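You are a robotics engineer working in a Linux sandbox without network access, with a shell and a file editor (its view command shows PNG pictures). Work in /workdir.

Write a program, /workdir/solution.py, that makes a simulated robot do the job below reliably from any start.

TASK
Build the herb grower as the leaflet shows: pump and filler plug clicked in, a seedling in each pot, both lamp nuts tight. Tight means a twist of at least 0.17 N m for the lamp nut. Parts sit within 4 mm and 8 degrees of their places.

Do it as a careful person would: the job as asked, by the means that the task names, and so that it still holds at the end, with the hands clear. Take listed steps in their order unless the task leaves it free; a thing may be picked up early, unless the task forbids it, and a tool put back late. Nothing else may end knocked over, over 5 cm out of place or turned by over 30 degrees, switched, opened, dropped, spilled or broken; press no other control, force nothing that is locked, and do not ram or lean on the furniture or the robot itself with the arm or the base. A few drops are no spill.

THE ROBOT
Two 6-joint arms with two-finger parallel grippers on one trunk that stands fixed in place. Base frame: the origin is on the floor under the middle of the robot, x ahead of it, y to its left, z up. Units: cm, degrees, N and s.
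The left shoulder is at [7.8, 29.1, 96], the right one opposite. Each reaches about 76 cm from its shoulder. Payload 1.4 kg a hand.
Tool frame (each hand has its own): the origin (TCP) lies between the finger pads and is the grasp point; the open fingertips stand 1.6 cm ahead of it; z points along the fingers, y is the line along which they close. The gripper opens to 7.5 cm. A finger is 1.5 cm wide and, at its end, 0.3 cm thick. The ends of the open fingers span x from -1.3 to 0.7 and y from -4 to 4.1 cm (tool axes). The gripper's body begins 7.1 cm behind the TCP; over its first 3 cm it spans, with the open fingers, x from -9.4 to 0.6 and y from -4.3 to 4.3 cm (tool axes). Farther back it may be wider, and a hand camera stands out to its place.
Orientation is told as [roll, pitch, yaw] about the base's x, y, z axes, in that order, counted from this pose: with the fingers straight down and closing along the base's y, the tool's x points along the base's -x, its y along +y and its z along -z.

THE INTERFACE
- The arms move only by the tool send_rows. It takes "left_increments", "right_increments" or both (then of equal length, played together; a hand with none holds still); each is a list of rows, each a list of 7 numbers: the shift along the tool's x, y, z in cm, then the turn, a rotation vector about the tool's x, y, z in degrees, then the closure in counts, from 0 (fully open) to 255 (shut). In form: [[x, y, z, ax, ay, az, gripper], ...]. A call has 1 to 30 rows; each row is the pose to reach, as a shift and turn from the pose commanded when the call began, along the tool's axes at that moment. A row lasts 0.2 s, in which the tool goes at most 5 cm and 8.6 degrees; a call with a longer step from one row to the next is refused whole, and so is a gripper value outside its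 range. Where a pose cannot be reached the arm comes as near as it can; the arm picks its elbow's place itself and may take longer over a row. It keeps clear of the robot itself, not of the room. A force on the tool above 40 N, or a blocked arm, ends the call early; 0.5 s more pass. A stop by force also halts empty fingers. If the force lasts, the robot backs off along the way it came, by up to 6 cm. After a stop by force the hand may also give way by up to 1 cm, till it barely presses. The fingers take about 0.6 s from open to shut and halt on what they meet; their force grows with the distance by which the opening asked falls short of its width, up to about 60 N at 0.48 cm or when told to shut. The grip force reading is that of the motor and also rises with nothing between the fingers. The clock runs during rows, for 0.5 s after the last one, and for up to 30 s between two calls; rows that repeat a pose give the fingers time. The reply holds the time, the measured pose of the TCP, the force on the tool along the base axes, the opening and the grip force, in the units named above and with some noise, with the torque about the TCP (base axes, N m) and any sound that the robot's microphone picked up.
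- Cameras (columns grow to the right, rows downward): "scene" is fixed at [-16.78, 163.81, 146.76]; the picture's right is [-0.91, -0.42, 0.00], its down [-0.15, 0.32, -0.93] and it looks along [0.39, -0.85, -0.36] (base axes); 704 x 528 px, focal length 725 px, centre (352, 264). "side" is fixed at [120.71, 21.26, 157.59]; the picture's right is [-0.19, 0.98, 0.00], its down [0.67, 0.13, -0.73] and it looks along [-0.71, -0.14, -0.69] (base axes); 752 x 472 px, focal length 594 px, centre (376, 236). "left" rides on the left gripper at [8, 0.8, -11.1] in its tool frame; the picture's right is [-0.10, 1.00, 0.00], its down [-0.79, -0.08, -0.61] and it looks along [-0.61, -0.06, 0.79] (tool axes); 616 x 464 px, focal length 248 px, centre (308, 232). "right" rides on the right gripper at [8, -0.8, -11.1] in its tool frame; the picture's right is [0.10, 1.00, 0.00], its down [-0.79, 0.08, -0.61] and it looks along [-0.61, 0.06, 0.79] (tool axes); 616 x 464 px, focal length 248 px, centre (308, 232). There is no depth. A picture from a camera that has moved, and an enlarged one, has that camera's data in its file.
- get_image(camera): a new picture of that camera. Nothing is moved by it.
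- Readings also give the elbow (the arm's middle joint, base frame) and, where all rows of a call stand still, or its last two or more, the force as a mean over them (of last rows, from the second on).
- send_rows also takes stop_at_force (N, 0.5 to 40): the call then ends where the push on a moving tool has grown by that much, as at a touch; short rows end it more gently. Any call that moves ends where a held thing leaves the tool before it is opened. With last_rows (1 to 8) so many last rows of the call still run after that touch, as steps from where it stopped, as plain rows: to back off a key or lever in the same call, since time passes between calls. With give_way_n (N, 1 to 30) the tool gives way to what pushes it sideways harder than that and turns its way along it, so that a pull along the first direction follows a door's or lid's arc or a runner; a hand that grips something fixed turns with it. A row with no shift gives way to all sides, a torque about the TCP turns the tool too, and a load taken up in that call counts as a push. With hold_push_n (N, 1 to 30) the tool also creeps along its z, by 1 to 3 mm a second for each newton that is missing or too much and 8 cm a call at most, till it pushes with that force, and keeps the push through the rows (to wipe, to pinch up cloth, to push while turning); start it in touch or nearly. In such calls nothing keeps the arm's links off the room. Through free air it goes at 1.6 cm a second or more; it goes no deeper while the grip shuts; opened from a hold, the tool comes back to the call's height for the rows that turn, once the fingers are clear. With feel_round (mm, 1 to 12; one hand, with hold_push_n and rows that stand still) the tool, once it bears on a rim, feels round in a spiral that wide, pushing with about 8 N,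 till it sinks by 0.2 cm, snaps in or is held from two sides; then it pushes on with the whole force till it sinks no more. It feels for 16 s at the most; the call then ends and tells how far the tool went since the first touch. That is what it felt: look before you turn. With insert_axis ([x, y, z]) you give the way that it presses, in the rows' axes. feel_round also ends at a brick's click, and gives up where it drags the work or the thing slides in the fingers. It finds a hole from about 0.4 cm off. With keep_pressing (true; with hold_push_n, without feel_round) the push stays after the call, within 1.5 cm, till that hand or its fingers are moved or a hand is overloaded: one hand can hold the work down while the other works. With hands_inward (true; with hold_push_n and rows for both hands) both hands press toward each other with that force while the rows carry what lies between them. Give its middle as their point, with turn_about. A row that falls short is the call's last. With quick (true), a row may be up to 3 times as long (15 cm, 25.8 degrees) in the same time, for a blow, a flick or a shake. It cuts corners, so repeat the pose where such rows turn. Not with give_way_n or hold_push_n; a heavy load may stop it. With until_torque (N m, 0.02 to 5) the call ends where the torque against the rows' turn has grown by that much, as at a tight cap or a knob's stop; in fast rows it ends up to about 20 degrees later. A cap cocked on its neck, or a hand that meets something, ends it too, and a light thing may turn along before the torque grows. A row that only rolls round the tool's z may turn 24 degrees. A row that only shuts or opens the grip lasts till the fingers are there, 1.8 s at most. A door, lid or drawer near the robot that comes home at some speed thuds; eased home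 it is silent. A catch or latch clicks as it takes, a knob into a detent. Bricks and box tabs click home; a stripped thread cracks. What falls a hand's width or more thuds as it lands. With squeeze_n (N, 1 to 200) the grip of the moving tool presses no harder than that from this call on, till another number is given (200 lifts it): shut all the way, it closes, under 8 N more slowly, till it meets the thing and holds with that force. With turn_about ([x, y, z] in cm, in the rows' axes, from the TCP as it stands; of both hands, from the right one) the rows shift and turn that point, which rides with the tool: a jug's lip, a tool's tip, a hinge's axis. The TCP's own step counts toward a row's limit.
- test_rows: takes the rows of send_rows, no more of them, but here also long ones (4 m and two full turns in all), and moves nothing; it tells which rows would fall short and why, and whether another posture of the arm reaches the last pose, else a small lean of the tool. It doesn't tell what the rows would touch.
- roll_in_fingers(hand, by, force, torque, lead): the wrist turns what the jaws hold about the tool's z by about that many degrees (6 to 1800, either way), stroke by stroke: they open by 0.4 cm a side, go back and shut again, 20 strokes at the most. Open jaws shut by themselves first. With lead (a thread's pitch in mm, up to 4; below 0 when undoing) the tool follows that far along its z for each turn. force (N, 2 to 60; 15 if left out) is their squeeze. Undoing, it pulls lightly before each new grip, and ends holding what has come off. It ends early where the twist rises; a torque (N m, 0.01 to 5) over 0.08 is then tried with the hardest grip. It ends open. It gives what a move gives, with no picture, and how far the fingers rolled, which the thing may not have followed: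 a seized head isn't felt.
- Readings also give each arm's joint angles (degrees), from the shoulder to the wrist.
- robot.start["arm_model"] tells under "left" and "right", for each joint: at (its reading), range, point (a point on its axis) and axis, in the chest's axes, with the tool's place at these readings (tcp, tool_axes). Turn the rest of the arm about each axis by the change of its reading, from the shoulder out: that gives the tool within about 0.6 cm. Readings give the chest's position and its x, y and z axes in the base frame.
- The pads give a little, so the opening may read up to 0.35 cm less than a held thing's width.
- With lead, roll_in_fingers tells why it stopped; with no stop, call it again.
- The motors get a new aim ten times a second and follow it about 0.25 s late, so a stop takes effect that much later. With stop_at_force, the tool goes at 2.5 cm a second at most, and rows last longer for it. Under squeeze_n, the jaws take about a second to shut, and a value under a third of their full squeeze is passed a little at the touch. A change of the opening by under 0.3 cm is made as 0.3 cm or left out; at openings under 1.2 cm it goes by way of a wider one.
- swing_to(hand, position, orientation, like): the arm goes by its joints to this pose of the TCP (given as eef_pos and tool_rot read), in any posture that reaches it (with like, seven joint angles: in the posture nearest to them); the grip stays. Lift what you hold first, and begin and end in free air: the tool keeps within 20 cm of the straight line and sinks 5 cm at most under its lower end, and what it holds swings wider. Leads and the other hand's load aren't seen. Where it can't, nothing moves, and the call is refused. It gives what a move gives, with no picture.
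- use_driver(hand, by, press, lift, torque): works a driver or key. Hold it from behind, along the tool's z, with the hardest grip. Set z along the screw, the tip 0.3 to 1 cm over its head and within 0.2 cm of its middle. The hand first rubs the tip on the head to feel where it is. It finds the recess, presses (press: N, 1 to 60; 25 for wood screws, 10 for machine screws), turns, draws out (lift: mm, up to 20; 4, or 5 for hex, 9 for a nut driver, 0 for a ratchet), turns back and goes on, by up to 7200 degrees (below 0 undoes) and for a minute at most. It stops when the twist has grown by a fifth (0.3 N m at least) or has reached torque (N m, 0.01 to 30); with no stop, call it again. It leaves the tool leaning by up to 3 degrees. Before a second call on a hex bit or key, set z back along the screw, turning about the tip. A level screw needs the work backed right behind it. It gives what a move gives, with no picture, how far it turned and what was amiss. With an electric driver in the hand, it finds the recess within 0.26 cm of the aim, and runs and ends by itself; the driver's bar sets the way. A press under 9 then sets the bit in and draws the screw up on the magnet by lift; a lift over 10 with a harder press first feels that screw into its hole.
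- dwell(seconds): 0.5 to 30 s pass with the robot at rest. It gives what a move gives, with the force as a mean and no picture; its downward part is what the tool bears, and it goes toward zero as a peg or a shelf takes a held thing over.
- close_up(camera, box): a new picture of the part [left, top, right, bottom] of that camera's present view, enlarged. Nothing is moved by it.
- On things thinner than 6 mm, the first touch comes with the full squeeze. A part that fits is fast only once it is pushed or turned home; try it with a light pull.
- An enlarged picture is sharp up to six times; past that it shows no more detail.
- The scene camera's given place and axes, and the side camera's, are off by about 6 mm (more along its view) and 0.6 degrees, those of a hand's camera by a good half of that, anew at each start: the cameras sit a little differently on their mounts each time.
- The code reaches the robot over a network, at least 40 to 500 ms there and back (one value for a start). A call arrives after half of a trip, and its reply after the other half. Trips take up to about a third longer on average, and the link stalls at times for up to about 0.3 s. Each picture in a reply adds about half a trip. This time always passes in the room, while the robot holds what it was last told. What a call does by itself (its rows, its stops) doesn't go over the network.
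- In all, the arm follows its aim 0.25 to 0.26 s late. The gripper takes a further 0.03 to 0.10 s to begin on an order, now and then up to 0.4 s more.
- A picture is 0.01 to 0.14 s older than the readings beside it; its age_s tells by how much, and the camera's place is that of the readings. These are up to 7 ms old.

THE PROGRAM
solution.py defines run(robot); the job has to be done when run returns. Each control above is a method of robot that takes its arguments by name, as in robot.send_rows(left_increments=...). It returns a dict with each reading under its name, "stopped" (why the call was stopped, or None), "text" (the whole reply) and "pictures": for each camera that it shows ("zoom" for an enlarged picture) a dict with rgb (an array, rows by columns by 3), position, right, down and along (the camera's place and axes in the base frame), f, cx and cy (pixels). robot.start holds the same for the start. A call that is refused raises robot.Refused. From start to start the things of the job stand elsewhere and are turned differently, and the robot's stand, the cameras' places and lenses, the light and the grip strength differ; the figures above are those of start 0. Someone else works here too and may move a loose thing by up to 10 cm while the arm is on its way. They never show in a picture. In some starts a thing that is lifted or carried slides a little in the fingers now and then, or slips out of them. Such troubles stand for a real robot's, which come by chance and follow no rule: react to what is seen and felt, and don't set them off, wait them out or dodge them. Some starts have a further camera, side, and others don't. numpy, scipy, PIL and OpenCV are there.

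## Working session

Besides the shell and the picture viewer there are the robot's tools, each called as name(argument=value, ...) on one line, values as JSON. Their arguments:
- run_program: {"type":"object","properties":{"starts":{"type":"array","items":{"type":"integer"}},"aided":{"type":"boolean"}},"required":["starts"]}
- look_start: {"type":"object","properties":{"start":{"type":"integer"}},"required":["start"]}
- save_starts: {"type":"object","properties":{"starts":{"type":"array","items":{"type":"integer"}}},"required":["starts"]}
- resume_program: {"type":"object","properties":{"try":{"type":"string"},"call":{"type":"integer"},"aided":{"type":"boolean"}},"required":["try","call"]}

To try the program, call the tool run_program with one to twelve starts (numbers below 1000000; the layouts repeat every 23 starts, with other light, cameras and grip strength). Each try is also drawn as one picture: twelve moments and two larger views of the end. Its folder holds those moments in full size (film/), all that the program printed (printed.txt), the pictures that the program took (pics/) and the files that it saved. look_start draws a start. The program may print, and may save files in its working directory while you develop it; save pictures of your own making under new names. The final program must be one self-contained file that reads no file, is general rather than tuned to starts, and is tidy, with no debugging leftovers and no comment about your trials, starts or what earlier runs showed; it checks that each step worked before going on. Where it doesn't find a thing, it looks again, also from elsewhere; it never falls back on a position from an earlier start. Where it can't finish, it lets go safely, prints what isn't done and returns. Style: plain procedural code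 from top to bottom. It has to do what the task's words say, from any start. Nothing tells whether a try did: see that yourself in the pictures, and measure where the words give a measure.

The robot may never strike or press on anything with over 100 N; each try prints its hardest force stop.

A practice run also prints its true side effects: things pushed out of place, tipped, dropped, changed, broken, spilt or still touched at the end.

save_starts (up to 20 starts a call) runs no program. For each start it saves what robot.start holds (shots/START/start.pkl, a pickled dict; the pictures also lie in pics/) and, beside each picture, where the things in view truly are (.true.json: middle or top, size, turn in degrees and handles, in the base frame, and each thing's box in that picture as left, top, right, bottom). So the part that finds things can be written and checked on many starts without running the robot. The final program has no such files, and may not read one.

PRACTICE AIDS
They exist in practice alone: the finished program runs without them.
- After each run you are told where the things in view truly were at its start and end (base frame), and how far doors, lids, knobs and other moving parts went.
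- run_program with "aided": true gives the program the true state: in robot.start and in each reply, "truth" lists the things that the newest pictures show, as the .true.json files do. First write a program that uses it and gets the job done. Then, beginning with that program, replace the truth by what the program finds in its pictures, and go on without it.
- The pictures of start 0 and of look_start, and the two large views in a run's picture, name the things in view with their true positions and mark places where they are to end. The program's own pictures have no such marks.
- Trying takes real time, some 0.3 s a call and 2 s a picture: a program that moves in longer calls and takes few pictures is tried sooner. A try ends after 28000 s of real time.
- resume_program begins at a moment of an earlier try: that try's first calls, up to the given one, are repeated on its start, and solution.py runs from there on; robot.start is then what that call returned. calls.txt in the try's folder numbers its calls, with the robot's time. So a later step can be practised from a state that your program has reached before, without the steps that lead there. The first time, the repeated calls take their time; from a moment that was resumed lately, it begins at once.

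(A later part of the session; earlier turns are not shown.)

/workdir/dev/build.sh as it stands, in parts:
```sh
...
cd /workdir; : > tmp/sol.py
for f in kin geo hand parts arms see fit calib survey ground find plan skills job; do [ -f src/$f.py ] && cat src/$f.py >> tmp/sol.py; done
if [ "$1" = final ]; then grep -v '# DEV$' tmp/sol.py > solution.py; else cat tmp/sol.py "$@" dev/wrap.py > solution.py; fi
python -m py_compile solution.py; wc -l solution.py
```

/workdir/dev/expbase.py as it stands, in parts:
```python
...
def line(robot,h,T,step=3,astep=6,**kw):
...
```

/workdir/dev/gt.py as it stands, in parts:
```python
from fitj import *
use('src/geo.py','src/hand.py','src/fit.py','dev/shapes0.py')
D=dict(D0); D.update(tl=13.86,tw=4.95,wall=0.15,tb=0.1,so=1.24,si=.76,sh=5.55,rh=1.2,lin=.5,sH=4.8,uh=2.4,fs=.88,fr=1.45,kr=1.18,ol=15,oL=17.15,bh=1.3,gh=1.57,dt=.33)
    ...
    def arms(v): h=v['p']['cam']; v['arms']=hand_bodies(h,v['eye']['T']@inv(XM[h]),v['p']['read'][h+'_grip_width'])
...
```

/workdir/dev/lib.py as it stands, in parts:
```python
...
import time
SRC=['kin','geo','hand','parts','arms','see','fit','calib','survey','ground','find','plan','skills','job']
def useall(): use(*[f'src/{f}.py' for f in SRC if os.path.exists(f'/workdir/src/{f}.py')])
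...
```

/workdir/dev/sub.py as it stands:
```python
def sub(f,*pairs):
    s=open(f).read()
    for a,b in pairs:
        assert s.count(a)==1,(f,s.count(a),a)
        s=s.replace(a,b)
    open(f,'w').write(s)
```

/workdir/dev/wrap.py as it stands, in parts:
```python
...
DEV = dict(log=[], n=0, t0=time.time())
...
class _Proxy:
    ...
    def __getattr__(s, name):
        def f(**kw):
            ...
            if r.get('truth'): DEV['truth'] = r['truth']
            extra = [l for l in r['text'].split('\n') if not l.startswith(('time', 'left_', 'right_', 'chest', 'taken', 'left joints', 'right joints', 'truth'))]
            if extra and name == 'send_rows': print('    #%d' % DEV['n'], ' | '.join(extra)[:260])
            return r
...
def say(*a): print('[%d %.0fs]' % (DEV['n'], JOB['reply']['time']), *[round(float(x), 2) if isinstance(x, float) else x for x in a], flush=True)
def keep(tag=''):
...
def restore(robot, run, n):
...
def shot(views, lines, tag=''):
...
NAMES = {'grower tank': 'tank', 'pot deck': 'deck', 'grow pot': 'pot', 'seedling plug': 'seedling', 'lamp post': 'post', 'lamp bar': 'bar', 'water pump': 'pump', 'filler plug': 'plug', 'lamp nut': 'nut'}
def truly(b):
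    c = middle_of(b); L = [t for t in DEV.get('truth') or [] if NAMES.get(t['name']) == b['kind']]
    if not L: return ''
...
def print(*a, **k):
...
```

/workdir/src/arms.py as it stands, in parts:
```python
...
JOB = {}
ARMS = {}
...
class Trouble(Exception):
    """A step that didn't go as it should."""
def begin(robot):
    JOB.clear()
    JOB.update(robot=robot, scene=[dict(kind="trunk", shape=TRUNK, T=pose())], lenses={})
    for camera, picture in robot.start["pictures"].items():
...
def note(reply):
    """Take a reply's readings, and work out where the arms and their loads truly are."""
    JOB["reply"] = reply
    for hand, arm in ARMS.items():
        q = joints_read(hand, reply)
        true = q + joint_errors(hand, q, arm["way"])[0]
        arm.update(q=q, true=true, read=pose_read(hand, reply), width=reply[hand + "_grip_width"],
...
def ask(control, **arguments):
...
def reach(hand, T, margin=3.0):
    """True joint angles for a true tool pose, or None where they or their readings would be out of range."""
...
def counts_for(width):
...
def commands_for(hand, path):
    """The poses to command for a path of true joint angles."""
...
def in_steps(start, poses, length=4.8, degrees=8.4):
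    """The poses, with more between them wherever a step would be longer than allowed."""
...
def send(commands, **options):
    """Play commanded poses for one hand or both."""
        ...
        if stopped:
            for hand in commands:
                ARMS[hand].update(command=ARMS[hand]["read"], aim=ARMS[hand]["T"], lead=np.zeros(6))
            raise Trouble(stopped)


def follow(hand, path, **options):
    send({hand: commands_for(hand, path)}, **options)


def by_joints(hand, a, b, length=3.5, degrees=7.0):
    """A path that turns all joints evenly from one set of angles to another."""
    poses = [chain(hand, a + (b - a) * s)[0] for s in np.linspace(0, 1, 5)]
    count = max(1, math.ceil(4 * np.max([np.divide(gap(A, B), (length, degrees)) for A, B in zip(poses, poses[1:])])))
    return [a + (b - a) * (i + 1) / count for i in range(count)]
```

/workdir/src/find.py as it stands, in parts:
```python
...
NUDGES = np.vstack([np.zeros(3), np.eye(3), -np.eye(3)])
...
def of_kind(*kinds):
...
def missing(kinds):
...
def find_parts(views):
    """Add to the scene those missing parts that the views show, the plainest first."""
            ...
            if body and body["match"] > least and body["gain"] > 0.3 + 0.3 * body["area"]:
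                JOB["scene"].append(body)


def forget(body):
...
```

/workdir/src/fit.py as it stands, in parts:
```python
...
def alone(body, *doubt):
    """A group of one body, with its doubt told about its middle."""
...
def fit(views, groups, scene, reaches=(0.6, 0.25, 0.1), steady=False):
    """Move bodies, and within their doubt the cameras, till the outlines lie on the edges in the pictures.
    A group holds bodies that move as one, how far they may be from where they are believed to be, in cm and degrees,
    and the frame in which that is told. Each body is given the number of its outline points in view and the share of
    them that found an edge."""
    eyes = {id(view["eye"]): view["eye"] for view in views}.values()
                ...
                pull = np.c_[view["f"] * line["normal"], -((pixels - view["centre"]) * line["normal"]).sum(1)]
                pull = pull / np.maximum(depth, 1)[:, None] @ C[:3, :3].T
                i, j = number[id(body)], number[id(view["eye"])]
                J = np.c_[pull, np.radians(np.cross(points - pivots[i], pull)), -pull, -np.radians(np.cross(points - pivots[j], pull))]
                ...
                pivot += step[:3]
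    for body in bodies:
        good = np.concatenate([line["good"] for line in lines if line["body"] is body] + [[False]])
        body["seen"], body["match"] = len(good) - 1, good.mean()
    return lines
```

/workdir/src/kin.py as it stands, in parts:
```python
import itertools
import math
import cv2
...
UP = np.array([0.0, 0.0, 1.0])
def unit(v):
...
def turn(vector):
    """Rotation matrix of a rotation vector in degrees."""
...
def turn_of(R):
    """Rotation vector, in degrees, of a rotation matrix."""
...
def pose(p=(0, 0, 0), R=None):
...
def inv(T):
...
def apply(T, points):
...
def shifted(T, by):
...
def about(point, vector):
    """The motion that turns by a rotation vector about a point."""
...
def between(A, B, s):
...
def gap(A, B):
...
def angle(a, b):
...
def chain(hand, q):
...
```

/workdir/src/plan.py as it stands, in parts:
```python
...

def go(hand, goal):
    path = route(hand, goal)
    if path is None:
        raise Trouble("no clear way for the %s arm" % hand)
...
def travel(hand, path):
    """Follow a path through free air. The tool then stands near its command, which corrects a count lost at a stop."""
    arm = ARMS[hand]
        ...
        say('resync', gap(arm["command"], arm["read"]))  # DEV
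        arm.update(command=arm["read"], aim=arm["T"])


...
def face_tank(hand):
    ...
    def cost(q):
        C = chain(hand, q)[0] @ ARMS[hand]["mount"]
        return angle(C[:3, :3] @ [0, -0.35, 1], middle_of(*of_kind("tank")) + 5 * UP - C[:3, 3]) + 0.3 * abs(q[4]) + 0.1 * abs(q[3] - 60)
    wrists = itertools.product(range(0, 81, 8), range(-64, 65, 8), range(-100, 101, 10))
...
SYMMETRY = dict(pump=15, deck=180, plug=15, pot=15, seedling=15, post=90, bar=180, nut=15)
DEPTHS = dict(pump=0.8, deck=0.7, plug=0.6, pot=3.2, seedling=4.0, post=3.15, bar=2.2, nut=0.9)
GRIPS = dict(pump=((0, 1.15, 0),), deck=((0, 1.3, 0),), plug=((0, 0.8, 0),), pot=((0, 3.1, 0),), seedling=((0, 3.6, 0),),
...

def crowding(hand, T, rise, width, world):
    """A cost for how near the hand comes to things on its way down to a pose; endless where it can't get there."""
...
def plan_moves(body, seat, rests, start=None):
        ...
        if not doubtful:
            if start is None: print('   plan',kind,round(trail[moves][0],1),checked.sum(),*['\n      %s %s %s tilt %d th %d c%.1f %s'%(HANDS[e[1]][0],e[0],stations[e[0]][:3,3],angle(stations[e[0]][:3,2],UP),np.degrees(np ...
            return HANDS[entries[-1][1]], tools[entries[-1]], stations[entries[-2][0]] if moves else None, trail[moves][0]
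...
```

View /workdir/tmp/g.png

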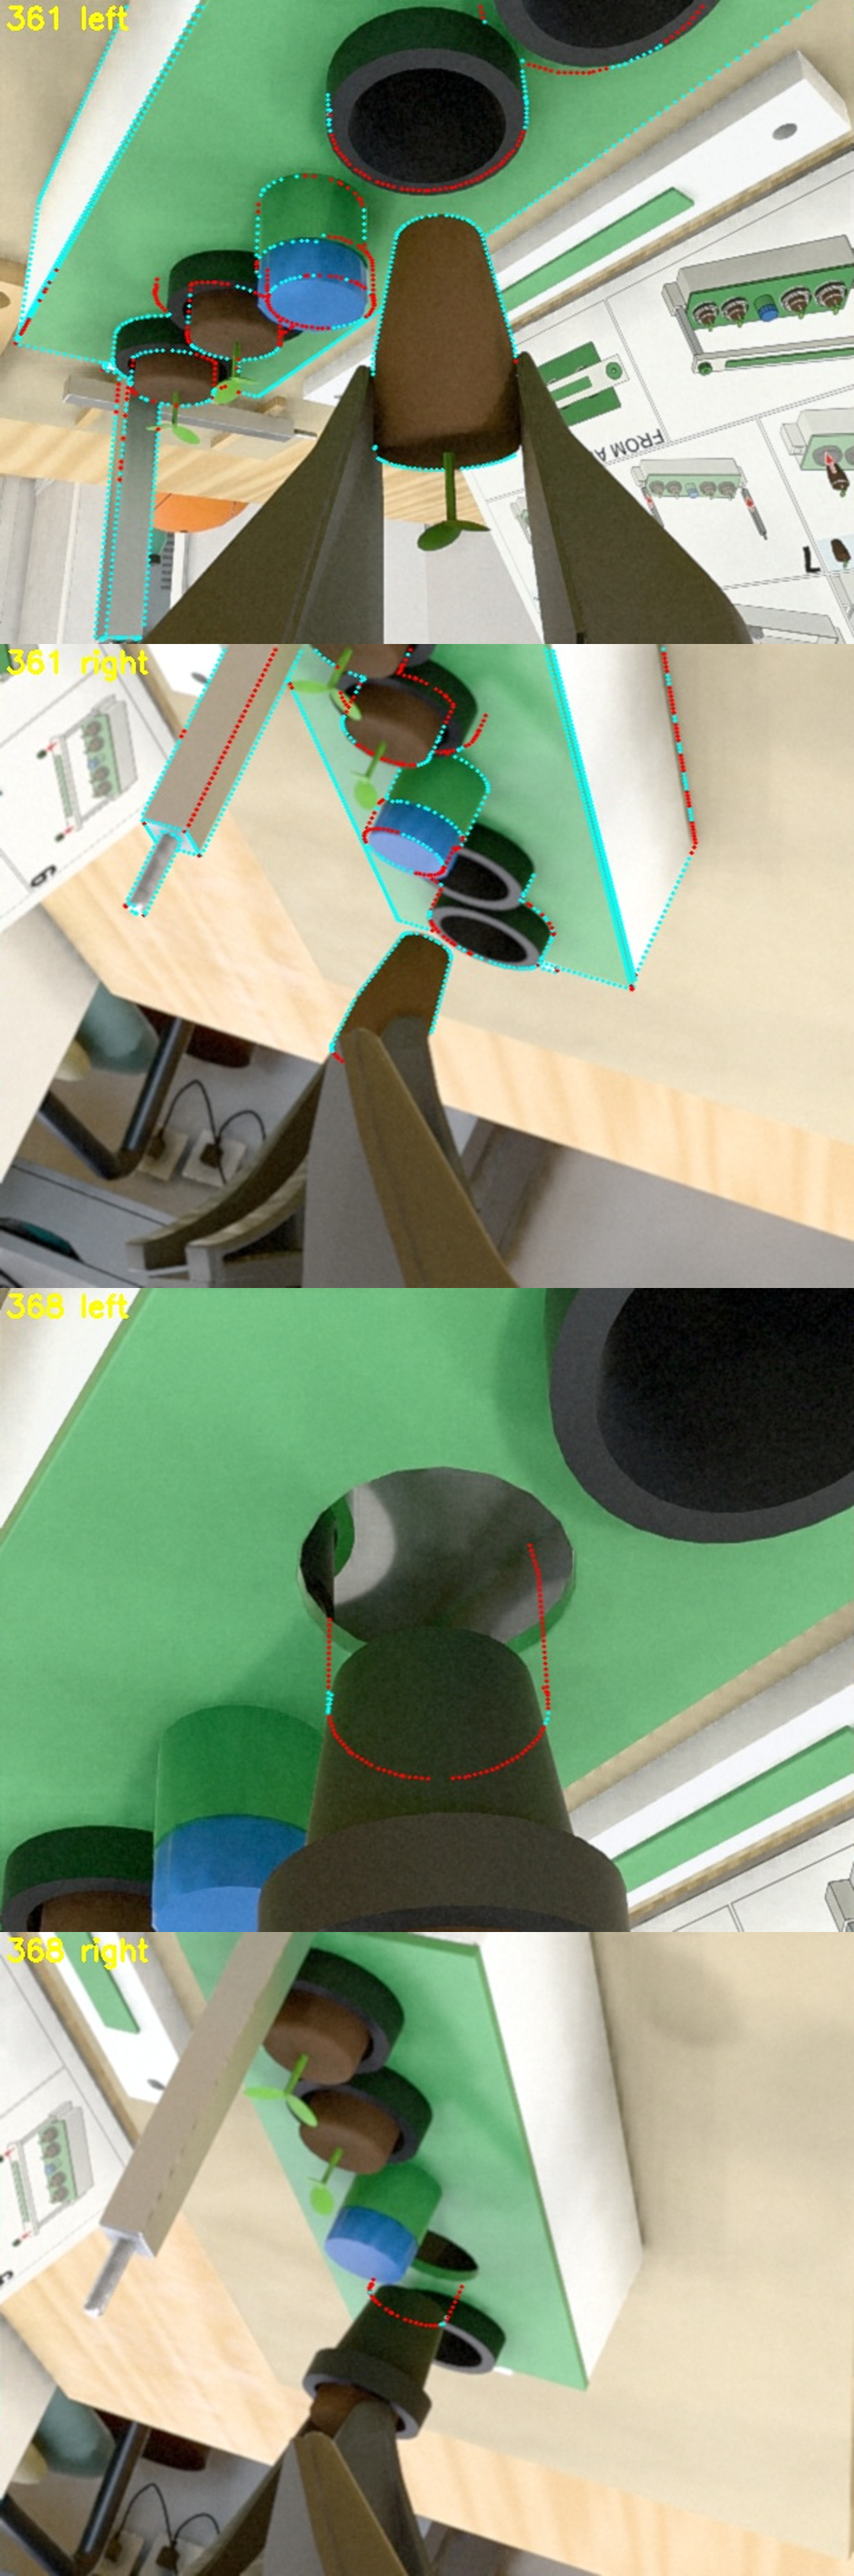

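```bash
cd /workdir && cp -r src tmp/src_bak2 && python - <<'E'
import sys; sys.path.insert(0,'dev')
from sub import sub
sub('src/kin.py',("import itertools\n","import contextlib\nimport itertools\n"))
sub('src/arms.py',
('''    JOB.update(robot=robot, scene=[dict(kind="trunk", shape=TRUNK, T=pose())], lenses={})''',
 '''    JOB.update(robot=robot, scene=[dict(kind="trunk", shape=TRUNK, T=pose())], lenses={}, clicked=False, attempt=0)'''),
('''    JOB["reply"] = reply
''','''    JOB["reply"] = reply
    JOB["clicked"] |= any(line.startswith("heard") and ("snap" in line or "click" in line) for line in reply["text"].split("\\n"))
'''),
('''            for hand in commands:
                ARMS[hand].update(command=ARMS[hand]["read"], aim=ARMS[hand]["T"], lead=np.zeros(6))
            raise Trouble(stopped)
''','''            for hand in commands:
                anchor(hand)
            raise Trouble(stopped)


def anchor(hand):
    """Command an arm to stand where it is, so that its commanded pose is known again."""
    arm, reply = ARMS[hand], JOB["reply"]
    arm.update(command=arm["read"], aim=arm["T"], lead=np.zeros(6))
    with contextlib.suppress(JOB["robot"].Refused):
        ask("swing_to", hand=hand, position=reply[hand + "_eef_pos"], orientation=reply[hand + "_tool_rot"],
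            like=reply[hand + "_joint angles"])
'''))
sub('src/plan.py',
('''def go(hand, goal):
    path = route(hand, goal)
''','''def go(hand, goal):
    path = route(hand, goal)
'''),
('''    """Follow a path through free air. The tool then stands near its command, which corrects a count lost at a stop."""''',
 '''    """Follow a path through free air, after which the tool has to stand near its command."""'''),
('''        arm.update(command=arm["read"], aim=arm["T"])
''','''        anchor(hand)
'''),
('''[0, -0.35, 1], middle_of(*of_kind("tank")) + 5 * UP''','''[0, -0.5, 1], middle_of(*of_kind("tank")) + 8 * UP'''),
('DEPTHS = dict(pump=0.8,','DEPTHS = dict(pump=0.6,'),
('''def crowding(''','''def hover(hand, T, rise):
    """Bring a hand over a pose, by a clear way."""
    above = over(hand, T, rise)
    if above is None:
        raise Trouble("a pose is out of the %s arm's reach" % hand)
    go(hand, joints_for(hand, above))


def crowding('''))
sub('src/fit.py',
('''                pull = pull / np.maximum(depth, 1)[:, None] @ C[:3, :3].T
''','''                pull = line["pull"] = pull / np.maximum(depth, 1)[:, None] @ C[:3, :3].T
'''),
('''    for body in bodies:
        good = np.concatenate([line["good"] for line in lines if line["body"] is body] + [[False]])
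        body["seen"], body["match"] = len(good) - 1, good.mean()
    return lines
''','''    for body in bodies:
        good = np.concatenate([line["good"] for line in lines if line["body"] is body] + [[False]])
        pull = unit(np.vstack([line["pull"] for line in lines if line["body"] is body] + [UP]))
        shares = np.linalg.eigvals(np.linalg.solve(pull.T @ pull + np.eye(3), pull[good].T @ pull[good] + good.mean() * np.eye(3)))
        body.update(seen=len(good) - 1, match=good.mean(), weakest=shares.real.min())
    return lines
'''),
('''Each body is given the number of its outline points in view and the share of
    them that found an edge."""''','''Each body is given the number of its outline points in view, the share of
    them that found an edge, and that share for the direction in which it is least."""'''))
sub('src/find.py',
('''                JOB["scene"].append(body)

''','''                settle(body)
                JOB["scene"].append(body)


def settle(body):
    """Set a part squarely on its floor where it was seen to rest so, or nearly."""
    axis = body["T"][:3, 2]
    lean = min((tilt - angle(axis, UP) for tilt in RESTS[body["kind"]] if tilt != 45), key=abs)
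    T = about(middle_of(body), lean * unit(np.cross(UP, axis))) @ body["T"]
    lowest = apply(T, body["shape"]["points"])[:, 2].min()
    rise = min((JOB["table"] + floor - lowest for floor in (0, 0.9, 1.7)), key=abs)
    body["square"] = abs(lean) < 1 + 10 / body["shape"]["radius"] and abs(rise) < 0.3
    if body["square"]:
        body["T"] = shifted(T, rise * UP)

'''))
E
cat > src/skills.py <<'E'


# ---------------------------------------------------------------- fine moves

# The joints' stiffness in N m a radian, and the angles by which their friction can hold them off their aim.
STIFFNESS = np.array([80.0, 80.0, 80.0, 10.0, 10.0, 10.0])
STICKING = np.array([0.3, 0.3, 0.5, 0.7, 0.7, 0.6])


def led(hand, T):
    """The pose to aim at: as far beyond the one wanted as the joints' friction has been found to need."""
    lead = ARMS[hand]["lead"]
    return pose(T[:3, 3] + lead[:3], turn(lead[3:]) @ T[:3, :3])


def miss_of(hand, T):
    return np.r_[T[:3, 3] - ARMS[hand]["T"][:3, 3], turn_of(T @ inv(ARMS[hand]["T"]))]


def glide(hand, T, step=1.0):
    follow(hand, path_through(hand, in_steps(ARMS[hand]["aim"], [led(hand, T)], step, 6)))
    return miss_of(hand, T)


def home_in(hand, T, within, tries=4):
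    for _ in range(tries):
        miss = glide(hand, T)
        say('   home', miss, ARMS[hand]["force"])  # DEV
        if np.all(np.abs(miss) < within * np.array([1, 1, 1.5, 8, 8, 8])):
            return
        ARMS[hand]["lead"] += 0.7 * np.clip(miss, -0.5, 0.5)


def lift(hand, rise):
    """Raise a hand, as far as it can go of the way asked."""
    ARMS[hand]["lead"] = np.zeros(6)
    for share in (1, 0.7, 0.4):
        above = over(hand, ARMS[hand]["T"], share * rise)
        if above is not None:
            glide(hand, above)
            return


def set_fingers(hand, width, squeeze=200):
    arm = ARMS[hand]
    arm["counts"] = counts_for(width)
    for _ in range(4):
        before = arm["width"]
        send({hand: [arm["command"]]}, squeeze_n=squeeze)
        say('   fingers', arm["width"], JOB["reply"][hand + "_grip_force"], arm["force"])  # DEV
        if min(abs(arm["width"] - before), abs(arm["width"] - width)) < 0.12:
            return


def grips(hand, kind):
    return -0.6 < ARMS[hand]["width"] - WIDTHS[kind] < 0.35


def bearing(hand, q, point, force):
    """How far the joints have to be asked beyond where they are, to push with a force at a point."""
    _, places, axes = chain(hand, q)
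    return np.degrees(np.cross(axes, point - places) @ force / 100 / STIFFNESS)


def press(hand, T, point, force):
    """Bear straight down on a point from a tool pose, then ease off."""
    q, = path_through(hand, [T])
    beyond = bearing(hand, q, point, -force * UP)
    follow(hand, [q + share * beyond for share in (0.3, 0.53, 0.77, 1, 1, 1, 0.5, 0.5 / force)])
    say(' pressed', force, miss_of(hand, T), ARMS[hand]["force"], JOB["clicked"])  # DEV


# ---------------------------------------------------------------- close looks

def look(cameras, points, margin):
    """Enlarged views of some points and what is round them, from those of the cameras that have any in their picture."""
    return [take(camera, np.vstack([points + margin * nudge for nudge in NUDGES])) for camera in cameras
            for view in [camera_now(camera)] if in_picture(view, *project(view, points), 10).any()]


def corners_of(body):
    return apply(body["T"], body["shape"]["skin"])


def grower():
    """The tank and all that has been built onto it. Each has its seat, which is its pose in the tank's frame."""
    return [body for body in JOB["scene"] if "seat" in body]


def whole_grower():
    """The grower as a group to be fitted, with each part put back on its seat."""
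    T = of_kind("tank")[0]["T"]
    for body in grower():
        body["T"] = T @ body["seat"]
    return grower(), (0.15, 0.15, 0.03, 0.02, 0.02, 0.6), T


def refit(views, groups, reaches=(0.5, 0.25, 0.12), steady=False):
    """Fit bodies anew, but let none that is round spin about its axis."""
    round_ones = [(body, body["T"]) for group in groups for body in group[0] if SYMMETRY.get(body["kind"], 180) < 90]
    lines = fit(views, groups, JOB["scene"], reaches, steady)
    for body, before in round_ones:
        body["T"] = body["T"] @ pose(R=turn(-turn_of(inv(before) @ body["T"]) * UP))
    if not steady: shot(views, lines); say('  refit', *['%s n%d m%.2f w%.2f %s |' % (g[0][0]['kind'], g[0][0]['seen'], g[0][0]['match'], g[0][0]['weakest'], truly(g[0][0])) for g in groups])  # DEV


def sight(hand, body):
    """Look closely at a loose part and correct its pose. It is given up as lost if it isn't there."""
    doubt = (0.4, 0.4, 0.03, 1, 1, 4) if body["square"] else (0.4, 0.4, 0.1, 5, 5, 5)
    refit(look([hand], corners_of(body), 1.5), [alone(body, *doubt)], (0.9, 0.5, 0.25, 0.12))
    if body["weakest"] < 0.55 * 0.85 ** JOB["attempt"]:
        lose(body)
        raise Trouble("the %s isn't where it was" % body["kind"])


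def lose(body):
    forget(body)
    body.pop("seat", None)
    JOB["lost"] = middle_of(body)


def follow_slip(hand, views):
    """See whether a load has slid or swung between the fingers since it was taken, and leave it where it fits best."""
    arm, body = ARMS[hand], ARMS[hand]["load"]
    pad = arm["T"] @ pose(PAD * UP)

    def tried(T, doubt, reaches):
        body["T"] = T
        refit(views, [([body], doubt, pad)], reaches, True)
        return body["match"] * body["seen"] / (body["seen"] + 15), body["T"]
    held = tried(arm["T"] @ arm["taken"], FIRM_HOLD, (0.4, 0.25, 0.12))[0]
    last = arm["T"] @ arm["grasp"]
    step = min(20, 90 / np.linalg.norm(corners_of(body) - pad[:3, 3], axis=1).max())
    best, T = 0, last
    for slide, swing in itertools.product((0, 0.9), sorted(step * np.arange(-4, 5), key=abs)):
        if max(best, held - 0.1) < 0.7 and abs(swing) < 45:
            start = shifted(about(pad[:3, 3], swing * pad[:3, 1]) @ last, -slide * UP)
            best, T = max((best, T), tried(start, LOOSE_HOLD, (1.0, 0.6, 0.3, 0.12)), key=lambda result: result[0])
    say('  slip? held %.2f best %.2f' % (held, best), gap(T, arm["T"] @ arm["taken"]))  # DEV
    if best > held + 0.06:
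        arm["taken"] = inv(arm["T"]) @ T
    body["T"] = arm["T"] @ arm["taken"]


def measure(hand, points, host=None):
    """Find how a load sits in the hand, and where the part of the grower stands that is to take it."""
    arm, body = ARMS[hand], ARMS[hand]["load"]
    if not grips(hand, body["kind"]):
        raise Trouble("the %s has left the fingers" % body["kind"])
    views = look(HANDS if host else [hand], points, 12 if body["kind"] == "deck" else 4)
    groups = [([body], FIRM_HOLD, arm["T"] @ pose(PAD * UP))]
    if host:
        refit(views, [whole_grower()], (1.0, 0.5, 0.25), True)
        groups.append(alone(host, 0.1, 0.1, 0.02, 0.01, 0.01, 0.3))
    follow_slip(hand, views)
    refit(views, groups, (0.35, 0.2, 0.12))
    arm["grasp"] = inv(arm["T"]) @ body["T"]


# ---------------------------------------------------------------- taking and putting

# How far a load may be from where it is believed to be in the fingers, along and about the tool's axes.
FIRM_HOLD, LOOSE_HOLD = (0.12, 0.06, 0.12, 1, 2, 1), (0.6, 0.06, 0.6, 1.5, 12, 1.5)


def pick(hand, body, T):
    arm, kind = ARMS[hand], body["kind"]
    hold = inv(body["T"]) @ T
    park(other_of(hand))
    arm["counts"] = counts_for(opening_for(kind, False))
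    hover(hand, T, 5)
    sight(hand, body)
    if max(np.divide(gap(T, body["T"] @ hold), (0.4, 4))) > 1 and \
            crowding(hand, body["T"] @ hold, 5, opening_for(kind, False), world_for(hand)) == np.inf:
        raise Trouble("the %s lies otherwise than it seemed to" % kind)
    T = body["T"] @ hold
    home_in(hand, pose(0.6 * T[:3, 3] + 0.4 * arm["T"][:3, 3], T[:3, :3]), 0.2)
    home_in(hand, T, 0.1, 3)
    set_fingers(hand, WIDTHS[kind] - 1, SQUEEZES[kind])
    if not grips(hand, kind):
        set_fingers(hand, opening_for(kind, False))
        lose(body)
        raise Trouble("the fingers missed the %s" % kind)
    off = pose(-PAD * UP) @ inv(arm["T"]) @ T @ pose(PAD * UP)
    grasp = pose(PAD * UP + off[:3, 3] * [1, 0, 1], turn(turn_of(off) * [0, 1, 0])) @ pose(-PAD * UP) @ inv(hold)
    arm.update(load=body, grasp=grasp, taken=grasp)
    lift(hand, 5)


def carry(hand, station, seated):
    """Bring a load over a place, turned as suits the arm best. Gives that turn."""
    arm, kind = ARMS[hand], ARMS[hand]["load"]["kind"]
    world, rise = world_with(hand, arm["load"], station), rise_of(kind, seated)
    tools = station @ spins_of(kind) @ inv(arm["grasp"])
    costs = [cost + (cost < np.inf and crowding(hand, shifted(T, 0.4 * UP), rise - 0.4, opening_for(kind, seated) - 0.3, world))
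             for T, cost in zip(tools, awkwardness(hand, tools))]
    if min(costs) == np.inf:
        raise Trouble("the %s can't be put there as it is held" % kind)
    hover(hand, tools[np.argmin(costs)], rise)
    return spins_of(kind)[np.argmin(costs)]


def offer(hand, station, host=None):
    """Bring a load over a place, told in the frame of its host if it has one, and look at it there.

    Gives the place, turned as the load is."""
    arm = ARMS[hand]
    for _ in range(3):
        place = host["T"] @ station if host else station
        spin, before = carry(hand, place, bool(host)), arm["grasp"]
        measure(hand, np.vstack([corners_of(arm["load"]), place[:3, 3] + 3 * UP]), host)
        if max(np.divide(gap(inv(before), inv(arm["grasp"])), (0.4, 5))) < 1:
            break
    return station @ spin


def let_go(hand, rise, seated):
    arm = ARMS[hand]
    kind, arm["load"] = arm["load"]["kind"], None
    set_fingers(hand, opening_for(kind, seated))
    if arm["width"] < opening_for(kind, seated) - 0.4:
        set_fingers(hand, max(arm["width"] - 0.1, WIDTHS[kind] + 0.05))
    lift(hand, rise)


def set_down(hand, rest):
    arm, body = ARMS[hand], ARMS[hand]["load"]
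    rest = offer(hand, rest)
    T = rest @ inv(arm["grasp"])
    home_in(hand, shifted(T, 0.8 * UP), 0.15)
    glide(hand, shifted(T, -0.1 * UP), 0.4)
    let_go(hand, 5, False)
    body.update(T=rest, square=True)
    sight(hand, body)


def set_down_anywhere(hand):
    """Put a load down at the nearest free place that the hand can get to."""
    arm, body = ARMS[hand], ARMS[hand]["load"]
    kind = body["kind"]

    def cost(rest):
        return awkwardness(hand, rest @ spins_of(kind) @ inv(arm["grasp"])).min() + math.dist(rest[:3, 3], arm["T"][:3, 3]) / 8
    for rest in sorted(free_rests(body, 80), key=cost)[:20]:
        with contextlib.suppress(Trouble):
            if arm["load"] and grips(hand, kind):
                set_down(hand, rest)


def put_aside(body, away_from):
    for rest in free_rests(body, 60):
        plan = clearances(rest[None, :3, 3], away_from + grower(), 10)[0] > 9 and rest[2, 2] > 0.9 and plan_moves(body, rest, [])
        if plan and plan[3] < 25:
            pick(plan[0], body, plan[1])
            set_down(plan[0], rest)
            return


def plan_draw(bar, seat):
    """How best to hook the shut fingers behind the bar and draw it nearer: the hand, its two poses and the bar's last one."""
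    turns = np.array([pose(R=tool_turn(*angles)) for angles in itertools.product(range(-120, 121, 15), range(0, 51, 10), range(-50, 51, 10))])
    others = world_of([body for body in JOB["scene"] if body["kind"] not in ("table", "mat", "bar", "nut")], [])
    T, plans = bar["T"], []
    far = np.sign(T[:2, 1] @ T[:2, 3])
    for x in (-14.5, 0, 14.5):
        for pull in range(2, 11):
            drawn = T @ (about(np.array([-0.6 * x, 0, 0]), -np.degrees(far * pull / (1.6 * x)) * UP) if x else pose([0, -far * pull, 0]))
            if room_of([dict(bar, T=drawn)], others) < 0.5:
                break
            plan = plan_moves(bar, seat, [], drawn)
            tools = np.array([pose(apply(T, [x, far * y, 0.55])) @ turns @ pose(-1.55 * UP) for y in (3.3, 2.7 - pull)])
            for hand in HANDS:
                cost = awkwardness(hand, tools).sum(0) + 20 * (turns[:, :3, 2] @ T[:3, 1]) ** 2
                plans += [((plan[3] if plan else 70) + cost[i] / 2 - 2 * pull, hand, tools[:, i], drawn) for i in np.argsort(cost)[:6]]
    for cost, hand, tools, drawn in sorted(plans, key=lambda plan: plan[0]):
        world = world_with(hand, bar, shifted(T, -2 * UP))
        if cost < np.inf and sum(crowding(hand, tool, 4, 0, world) for tool in tools) < np.inf:
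            print('   draw', round(cost, 1), hand, tools[:, :3, 3].ravel(), tools[0, :3, 2], turn_of(drawn @ inv(T)), joints_for(hand, tools[0]).round())  # DEV
            return hand, *tools, drawn
    raise Trouble("the bar can't be drawn nearer")


def draw_bar(bar, seat):
    hand, behind, near, drawn = plan_draw(bar, seat)
    swept = [dict(bar, T=between(bar["T"], drawn, share)) for share in (0.3, 0.7, 1)]
    for nut in of_kind("nut"):
        if clearances(middle_of(nut)[None], swept, 5)[0] < 4:
            put_aside(nut, swept)
    park(other_of(hand))
    ARMS[hand]["counts"] = 250
    hover(hand, behind, 4)
    before = bar["T"]
    sight(hand, bar)
    if max(np.divide(gap(before, bar["T"]), (0.5, 2))) > 1:
        return
    home_in(hand, shifted(behind, 1.4 * UP), 0.2, 1)
    home_in(hand, behind, 0.2, 2)
    glide(hand, shifted(near, np.clip(glide(hand, near, 0.7)[:3], -1.2, 1.2) * [1, 1, 0.5]))
    say('pulled', miss_of(hand, near), ARMS[hand]["force"])  # DEV
    glide(hand, between(near, behind, 0.2))
    lift(hand, 4)
    bar["T"] = drawn
    refit([take(hand)], [alone(bar, 1.5, 1.5, 0.03, 0.1, 0.1, 6)], (2.5, 1.5, 0.8, 0.4, 0.2))


def bring(kind, seat):
    """Get a loose part into a hand so that it can be put on a seat, by way of other places if need be. Gives the hand."""
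    for _ in range(7):
        loose = sorted((body for body in of_kind(kind) if "seat" not in body), key=lambda body: math.dist(middle_of(body), seat[:3, 3]))
        plans = [(*plan, body) for body in loose for plan in [plan_moves(body, seat, [])] if plan]
        for body in loose:
            if all(plan[3] > (100 if kind == "bar" else 32 if body is loose[0] else 50) for plan in plans):
                plans += [(*plan, body) for plan in [plan_moves(body, seat, free_rests(body))] if plan]
        if plans:
            hand, T, rest, cost, body = min(plans, key=lambda plan: plan[3])
            say('take', kind, hand, cost, middle_of(body), 'tilt %d' % angle(body["T"][:3, 2], UP), 'tool', T[:3, 2], 'rest', rest is not None and rest[:3, 3])  # DEV
            pick(hand, body, T)
            if rest is None:
                return hand
            set_down(hand, rest)
        elif kind == "bar":
            draw_bar(loose[0], seat)
    raise Trouble("no way was found to get the %s to its seat" % kind)
E
cat > src/seat.py <<'E'


# ---------------------------------------------------------------- putting parts on their seats

def dip(hand, poses):
    """Rise to the first of some poses and come down through the rest, each joint from the same side every time."""
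    path = path_through(hand, [led(hand, T) for T in poses])
    wound = path[0] + np.where(path[0] > path[-1] - 0.02, STICKING, -STICKING)
    follow(hand, [wound] * 3 + path)
    return miss_of(hand, poses[-1])


def find_mouth(hand, key, host, mouth, turned):
    """Tap a point of the load round the mouth of its seat, a point of the host, and yield each time it drops in.

    `turned` gives the load's rotation for each height of that point over the mouth. Where a part drops in by little,
    the height of the rim is first felt beside the mouth."""
    arm, body = ARMS[hand], ARMS[hand]["load"]
    shallow = body["kind"] in ("pump", "plug", "nut")

    def poses(heights, aside):
        return [pose(apply(host["T"], mouth) + aside + h * UP, turned(h)) @ pose(-key) @ inv(arm["grasp"]) for h in heights]

    def tap(aside):
        miss = dip(hand, poses([1.2, 0.8, 0.5, 0.25, 0.05, -0.1, -0.25, -0.5, -0.8 if shallow else -1.1], aside))
        say(' peck', aside[:2], 'landed', apply(body["T"], key) - apply(host["T"], mouth), 'miss', miss, arm["force"])  # DEV
        return apply(body["T"], key) - apply(host["T"], mouth) - aside
    glide(hand, *poses([1.6], 0))
    for count in range(20):
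        if count % 4 == 0:
            for _ in range(3):
                before = arm["grasp"]
                arm["lead"] += np.clip(dip(hand, poses([1.6, 1.2, 0.9, 0.7, 0.55, 0.4], 0)), -1, 1) * [1, 1, 0, 1, 1, 1]
                measure(hand, np.vstack([apply(host["T"], mouth), apply(body["T"], key) if key.any() else arm["T"][:3, 3]]), host)
                if max(np.divide(gap(before @ pose(key), arm["grasp"] @ pose(key)), (0.3, 2.5))) < 1:
                    break
            dropped = -0.5
            if shallow:
                landed = tap(0.5 * unit(arm["T"][:3, 1] * [1, 1, 0]))
                arm["lead"][:2] -= 0.8 * landed[:2]
                dropped = landed[2] - 0.18
        landed = tap(0.05 * math.sqrt(count) * (count % 4 > 0) * turn([0, 0, 137.5 * count])[0])
        if landed[2] < dropped:
            yield
        else:
            arm["lead"][:2] -= 0.8 * landed[:2]
    raise Trouble("the %s doesn't go into its seat" % body["kind"])


def lowered(hand, seat):
    """The tool's pose with its load let straight down to the height of a seat."""
    return shifted(ARMS[hand]["T"], (seat[2, 3] - ARMS[hand]["load"]["T"][2, 3]) * UP)


def insert(hand, host, seat):
    """Put a load into a close seat and push it home: the pump and the plug till they click."""
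    body = ARMS[hand]["load"]
    kind = body["kind"]
    seat = offer(hand, seat, host)
    JOB["clicked"] = False
    for _ in find_mouth(hand, np.zeros(3), host, seat[:3, 3] + DEPTHS[kind] * UP, lambda h: (host["T"] @ seat)[:3, :3]):
        T = lowered(hand, host["T"] @ seat)
        if kind in ("pump", "plug"):
            for force in (10, 22, 31):
                if not JOB["clicked"]:
                    press(hand, T, body["T"][:3, 3], force)
            if JOB["clicked"]:
                break
        else:
            ARMS[hand]["lead"] /= 2
            glide(hand, T, 0.4)
            press(hand, T, body["T"][:3, 3], 7)
            if miss_of(hand, T)[2] > -0.3:
                break
    let_go(hand, rise_of(kind, True), True)
    return seat


def drop_in(hand, host, seat):
    """Lower a tapering load most of the way into its seat, and let it settle there."""
    kind = ARMS[hand]["load"]["kind"]
    above = offer(hand, shifted(seat, FALLS[kind] * UP), host)
    T = host["T"] @ above @ inv(ARMS[hand]["grasp"])
    home_in(hand, shifted(T, (DEPTHS[kind] - FALLS[kind] + 0.4) * UP), 0.15)
    miss = glide(hand, T, 0.5)
    say('down', miss, ARMS[hand]["force"])  # DEV
    if miss[2] < -0.6:
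        raise Trouble("the %s has met the rim of its seat" % kind)
    let_go(hand, 4, True)
    return shifted(above, -FALLS[kind] * UP)


def leaning(tank, seat):
    """The pose in which the bar is let go: a little above its seat and leant toward the robot, which eases the reach."""
    return seat @ pose(0.4 * UP, turn([8 * np.sign(tank["T"][:2, 1] @ tank["T"][:2, 3]), 0, 0]))


def hang_bar(hand, tank, seat):
    """Thread the bar onto the stud next to the hand, with its other end raised, and then onto the other stud."""
    arm, tip = ARMS[hand], 17.15 * UP
    held = offer(hand, leaning(tank, seat), tank)
    keys = sorted(np.outer(SOCKETS, [1, 0, 0]), key=lambda key: np.linalg.norm(apply(arm["grasp"], key)))
    posts = [min(of_kind("post"), key=lambda post: math.dist(middle_of(post), apply(tank["T"] @ held, key))) for key in keys]

    def pitched(rise):
        return (tank["T"] @ held)[:3, :3] @ turn([0, -np.degrees(rise / (2 * keys[1][0])), 0])
    next(find_mouth(hand, keys[0], posts[0], tip, lambda h: pitched(2.2)))
    keep('first stud')  # DEV
    next(find_mouth(hand, keys[1], posts[1], tip, lambda h: pitched(h + 1.2)))
    say('down', glide(hand, lowered(hand, tank["T"] @ held), 0.4), arm["force"])  # DEV
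    glide(hand, lowered(hand, tank["T"] @ held), 0.4)
    let_go(hand, 4, True)
    return seat @ pose(R=turn([0, 0, 180 * (held[0, 0] < 0)]))


def check_seat(body, host, seat):
    """See that a part sits on its seat, and count it in with the grower. It is given up as lost if it doesn't."""
    body.pop("seat", None)
    body["T"] = host["T"] @ seat
    middle, views = middle_of(body), []
    for toward in (None, [-0.5, 0.4, 1], [-0.5, -0.4, 1]):
        hand = nearer_hand(middle)
        if toward is None:
            views += look(HANDS, corners_of(body), 2.5)
        else:
            park(other_of(hand))
            views += look([hand], corners_of(body), 2.5) if aim(hand, middle + 2 * UP, 25, toward) else []
        refit(views, [whole_grower()], (0.6, 0.3, 0.15), True)
        body["T"] = host["T"] @ seat
        refit(views, [alone(body, 0.2, 0.2, 0.15, 3, 3, 2), whole_grower()])
        off = inv(host["T"] @ seat) @ body["T"]
        shift = apply(off, body["shape"]["middle"]) - body["shape"]["middle"]
        say('seat', body["kind"], shift, turn_of(off))  # DEV
        if body["match"] > 0.45 and np.hypot(*shift[:2]) < 0.45 and shift[2] < 0.3 and angle(off[:3, 2], UP) < 1 + 14 / body["shape"]["radius"]:
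            body["T"] = host["T"] @ seat @ pose(shift * [0.7, 0.7, 0], turn(turn_of(off) * UP))
            body["seat"] = inv(of_kind("tank")[0]["T"]) @ body["T"]
            return
    lose(body)
    raise Trouble("the %s doesn't sit on its seat" % body["kind"])


# ---------------------------------------------------------------- screwing the nuts on

PITCH, THREAD = 0.1, 0.6  # a nut's way in a turn, and from the start of the thread down to the bar
SNUG, TIGHT = 0.17, 0.42  # twists as they are read, with the joints' friction in them


def arc_of(hand, centre, grasp):
    """The widest turn, clockwise from a first heading to a last, that a hand can make about a nut on its stud."""
    headings = np.arange(0, 360, 5)
    tools = np.array([pose(centre, turn(heading * UP)) for heading in headings]) @ inv(grasp)
    world = world_for(hand, *of_kind("nut", "post"))
    free = [np.all(leeway(q) > [8, 8, 14, 12, 12, 12]) and room_at(hand, q, 3.8, world) > 0.3 for q in joints_for(hand, tools)]
    runs = [list(run) for fits, run in itertools.groupby(range(2 * len(free)), lambda i: free[i % len(free)]) if fits]
    widest = max(runs + [[0]], key=len)
    return 5 * widest[-1], 5 * widest[0]


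def swing(hand, centre, grasp, first, last, push=0.0, step=17.0):
    """A path that turns a hand about a nut's axis while it bears down on it."""
    headings = np.linspace(first, last, math.ceil(abs(last - first) / step) + 1)
    return [q + bearing(hand, q, centre, -push * UP)
            for q in path_through(hand, [pose(centre, turn(heading * UP)) @ inv(grasp) for heading in headings])]


def stroke(hand, width, path, squeeze=200):
    """Open or shut the fingers, then follow a path briskly."""
    ARMS[hand]["counts"] = counts_for(width)
    send({hand: [ARMS[hand]["command"]] + commands_for(hand, path)}, quick=True, squeeze_n=squeeze)


def start_nut(hand, post, seat):
    """Set a nut on its stud and give it the first turn, pressing lightly."""
    arm, nut = ARMS[hand], ARMS[hand]["load"]
    offer(hand, seat, post)
    mouth = seat[:3, 3] + DEPTHS["nut"] * UP
    first, last = arc_of(hand, apply(post["T"], mouth + 1.2 * UP), arm["grasp"])
    if first - last < 50:
        raise Trouble("the nut can't be turned as it is held")
    go(hand, *path_through(hand, [pose(apply(post["T"], mouth + 1.6 * UP), turn(first * UP)) @ inv(arm["grasp"])]))
    next(find_mouth(hand, np.zeros(3), post, mouth, lambda h: turn(first * UP)))
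    centre = nut["T"][:3, 3].copy()
    press(hand, arm["T"], centre, 6)
    follow(hand, swing(hand, centre, arm["grasp"], first, last, 3, 8))
    say('started', first - last, nut["T"][:3, 3] - centre, arm["force"], arm["moment"])  # DEV
    follow(hand, swing(hand, centre, arm["grasp"], last, last))
    let_go(hand, 2, True)
    return shifted(seat, THREAD * UP)


def tighten(hand, centre, grasp, first):
    """Turn a nut on by small steps with the hardest grip. Tells whether it got tight, and the heading reached."""
    set_fingers(hand, WIDTHS["nut"] - 1)
    for heading in np.arange(first, first - 50, -2.5):
        follow(hand, swing(hand, centre, grasp, heading, heading, 1))
        twist = ARMS[hand]["moment"][2]
        say('  twist', first - heading, ARMS[hand]["moment"], ARMS[hand]["force"], miss_of(hand, pose(centre, turn(heading * UP)) @ inv(grasp)))  # DEV
        if twist > TIGHT or (twist < SNUG and heading < first - 20):
            break
    return twist > TIGHT, heading


def screw_down(nut, post, seat):
    """Run a started nut down with a grip so light that it slips when the nut is snug, then tighten it."""
    centre = middle_of(nut) - 0.5 * UP
    options = [(hand, inv(hold)) for hand in HANDS for hold in grasps_of("nut")[0] if 0.4 < -hold[0, 2] * -1 < 0.8 and hold[2, 2] < 0]
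    hand, grasp = max(options, key=lambda option: np.subtract(*arc_of(option[0], centre, option[1])))
    arm, (first, last) = ARMS[hand], arc_of(hand, centre, grasp)
    say('arc', hand, first, last, inv(grasp)[:3, 2])  # DEV
    heading, turned = (first + last) / 2, 0
    park(other_of(hand))
    arm["counts"] = counts_for(3.8)
    hover(hand, pose(centre, turn(heading * UP)) @ inv(grasp), 2.5)
    for count in itertools.count():
        if count % 5 == 0:
            views = look(HANDS, corners_of(nut), 4)
            refit(views, [whole_grower()], (0.6, 0.3, 0.15), True)
            refit(views, [alone(nut, 0.15, 0.15, 0.1, 0.5, 0.5, 0.5)])
            centre[:2] = middle_of(nut)[:2]
            say('nut height', (inv(post["T"] @ seat) @ nut["T"])[:3, 3], 'centre', centre)  # DEV
            glide(hand, pose(centre, turn(heading * UP)) @ inv(grasp))
        stroke(hand, 3.8, swing(hand, centre, grasp, heading, first))
        stroke(hand, WIDTHS["nut"] - 1, swing(hand, centre, grasp, first, last, 3 if count < 3 else 1), 9)
        heading, turned = last, turned + first - last
        say('turned', turned, miss_of(hand, pose(centre, turn(last * UP)) @ inv(grasp)), arm["force"], arm["moment"], arm["width"])  # DEV
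        if not grips(hand, "nut") or turned > 1.6 * 360 * THREAD / PITCH:
            set_fingers(hand, 3.8)
            lose(nut)
            raise Trouble("the nut doesn't run down its stud")
        sunk = min(PITCH * (first - last) / 360, centre[2] - (post["T"] @ seat)[2, 3] - 0.1)
        centre[2] -= sunk
        nut.update(T=shifted(nut["T"], -sunk * UP), seat=shifted(nut["seat"], -sunk * UP))
        if arm["moment"][2] > SNUG or turned > 360 * THREAD / PITCH:
            start = min(first, (first + last) / 2 + 15)
            stroke(hand, 3.8, swing(hand, centre, grasp, heading, start))
            tight, heading = tighten(hand, centre, grasp, start)
            if tight:
                break
        if count % 5 == 4:
            set_fingers(hand, 3.8)
    set_fingers(hand, 3.8)
    lift(hand, 2.5)
E
cat > src/job.py <<'E'


# ---------------------------------------------------------------- getting to know the table

def find_ground(views):
    points = calibrate(views)
    note(JOB["reply"])
    table = find_table(views, points)
    JOB["scene"] = of_kind("trunk") + [table, find_board(points, table)]
    learn_gains(views, JOB["wood"], WOOD_RGB, 35)
    JOB["scene"] += find_fittings(views)


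def look_over(spots, distance):
    views = []
    for spot in spots:
        hand = nearer_hand(spot)
        park(other_of(hand))
        if aim(hand, spot, distance):
            views.append(take(hand))
    return views


def over_the_mat(count):
    """Spots that zigzag along the mat."""
    return apply(of_kind("mat")[0]["T"], [(x, 8 * (-1) ** i - 3, JOB["mat"] + 5) for i, x in enumerate(np.linspace(-46, 46, count))])


def get_to_know():
    """Learn the arms' faults and find everything, by a look round and then closer looks all over the mat."""
    views = survey()
    find_ground(views)
    JOB["scene"].append(dict(of_kind("mat")[0], kind="unknown", shape=shape(solid(block(60, 25, JOB["mat"], JOB["mat"] + 7)))))
    views += look_over(over_the_mat(14), 23)
    find_ground(views)
    find_parts(views)
    if missing(COUNTS):
        views += look_over(over_the_mat(11)[::-1], 23)
        find_parts(views)
    if missing(["tank"]):
        raise Trouble("the tank can't be found")
    of_kind("tank")[0]["seat"] = pose()
    for hand in HANDS:
        face_tank(hand)
    say('found', *['\n   %s m%.2f w%.2f %d %s' % (b["kind"], b["match"], b["weakest"], b["square"], truly(b, JOB["robot"].start.get("truth"))) for b in of_kind(*COUNTS)])  # DEV


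def look_for(kind):
    """Look for a missing part: round the place where it was lost, then all over the mat."""
    wanted, views = len(missing([kind])), []
    rounds = [over_the_mat(9 + JOB["attempt"] % 3)]
    if "lost" in JOB:
        centre = np.r_[JOB["lost"][:2], JOB["mat"] + 6]
        rounds.insert(0, [centre + 7 * turn([0, 0, 120 * i + 50 * JOB["attempt"]])[0] for i in range(3)])
    for spots in rounds:
        views += look_over(spots, 24)
        find_parts(views)
        say('looked', len(views), 'missing', missing(COUNTS), JOB["scene"][-1]["kind"], truly(JOB["scene"][-1]))  # DEV
        if len(missing([kind])) < wanted:
            return
    if all("seat" in body for body in of_kind(kind)):
        raise Trouble("the %s can't be found" % kind)


# ---------------------------------------------------------------- the job

# The leaflet's steps: the part, the part that takes it, its places along that part, its height on it and how it is put.
STEPS = (("pump", "tank", (0,), 0.77, insert), ("deck", "tank", (0,), 5.3, insert), ("plug", "deck", (0,), 2.47, insert),
         ("pot", "deck", POT_HOLES, -2.15, drop_in), ("seedling", "pot", (0,), 0.33, drop_in),
         ("post", "tank", SOCKETS, 2.4, insert), ("bar", "tank", (0,), 17.35, hang_bar), ("nut", "post", (0,), 16.23, start_nut))


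def recover(keep_load):
    """Take stock after a trouble and draw the hands back. A load is set down unless it is to be kept."""
    for hand, arm in ARMS.items():
        if arm["load"]:
            ask("dwell", seconds=1)
            if not grips(hand, arm["load"]["kind"]):
                lose(arm["load"])
                let_go(hand, 0, False)
        if room_at(hand, arm["true"], arm["width"], world_for(hand), arm["load"] and (arm["load"], arm["grasp"])) < 2.5:
            lift(hand, 4)
        if arm["load"] and not keep_load:
            set_down_anywhere(hand)


def mount(kind, host, seat, put):
    """Get one part onto its seat, trying again after whatever goes wrong."""
    body = {}
    for attempt in range(8):
        JOB["attempt"] = attempt
        try:
            if attempt:
                recover(attempt % 2)
            if "seat" not in body:
                if missing([kind]) and not any(arm["load"] for arm in ARMS.values()):
                    look_for(kind)
                station = host["T"] @ (leaning(host, seat) if kind == "bar" else seat)
                hand = next((hand for hand in HANDS if ARMS[hand]["load"]), None) or bring(kind, station)
                body = ARMS[hand]["load"]
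                keep('holding ' + kind)  # DEV
                check_seat(body, host, put(hand, host, seat))
            if kind == "nut":
                screw_down(body, host, seat)
                check_seat(body, host, seat)
            body["done"] = True  # DEV
            return
        except (Trouble, JOB["robot"].Refused) as trouble:
            say('TROUBLE', trouble)  # DEV
            print("Trouble with the %s: %s" % (kind, trouble))
    raise Trouble("the %s couldn't be fitted" % kind)


def stand_clear():
    """Put down whatever is held and take both hands away."""
    for action, argument in ((recover, False), (park, "left"), (park, "right")):
        with contextlib.suppress(Trouble, JOB["robot"].Refused):
            action(argument)


def run(robot):
    steps = list(STEPS)
    try:
        if resumed(robot): pass  # DEV
        else:  # DEV
          begin(robot)  # DEV
          get_to_know()  # DEV
        while steps:
            kind, host_kind, places, height, put = steps[0]
            source = np.mean([middle_of(body) for body in of_kind(kind, "tank")], axis=0)
            seats = [(host, pose([x, 0, height])) for host in of_kind(host_kind) for x in places]
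            for host, seat in sorted(seats, key=lambda pair: -math.dist((pair[0]["T"] @ pair[1])[:3, 3], source)):
                if any(b.get("done") and gap(b["T"], host["T"] @ seat)[0] < 1.5 for b in of_kind(kind)): continue  # DEV
                keep('STEP ' + kind)  # DEV
                mount(kind, host, seat, put)
            steps.pop(0)
    except (Trouble, robot.Refused) as trouble:
        print("Not done: %s, because %s." % (", ".join(step[0] for step in steps), trouble))
    stand_clear()
    say('END', len(steps)); final_truth()  # DEV
E
sed -i 's/skills job/skills seat job/' dev/build.sh; sed -i "s/'skills','job'/'skills','seat','job'/" dev/lib.py
python - <<'E'
import sys; sys.path.insert(0,'dev')
from sub import sub
sub('dev/wrap.py',
('''def truly(b):
    c = middle_of(b); L = [t for t in DEV.get('truth') or []''','''def resumed(robot):
    if 'RESUME' in globals(): restore(robot, *RESUME); return True
def final_truth():
    if DEV.get('truth'):
        for c in HANDS:
            take(c)
            for t in DEV['truth']: DEV.setdefault('all', {})[t['name'], tuple(t['centre'])] = t
        T = [t for t in DEV['all'].values() if t['name'] == 'grower tank'][0]; F = inv(pose(np.array(T['centre']) - 3 * UP, turn(T['yaw'] * UP)))
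        print('FINAL', *['%s %s %s |' % (NAMES.get(t['name']), apply(F, t['centre']).round(1), t['tilt']) for k, t in sorted(DEV['all'].items())])
def truly(b, truth=None):
    c = middle_of(b); L = [t for t in truth or DEV.get('truth') or []'''),
("extra = [l for l in r['text'].split('\\n') if not l.startswith((","if r.get('stopped'): print('    STOP', r['stopped'])\n            extra = [l for l in r['text'].split('\\n') if not l.startswith(('stopped', "))
sub('src/plan.py',("            if start is None: print(","            if start is None and rests: print("))
E
dev/build.sh; python - <<'E'
import sys; sys.path.insert(0,'/workdir/dev')
from lib import *
useall()
g=grasps_of('nut')[0]
for t,h in zip(range(-135,136,5),g):
    if 0.4 < h[0,2] < 0.8 and h[2,2]<0: print(t,end=' ')
E
```

```text
2212 solution.py
25 30 35 40 45 50 
```

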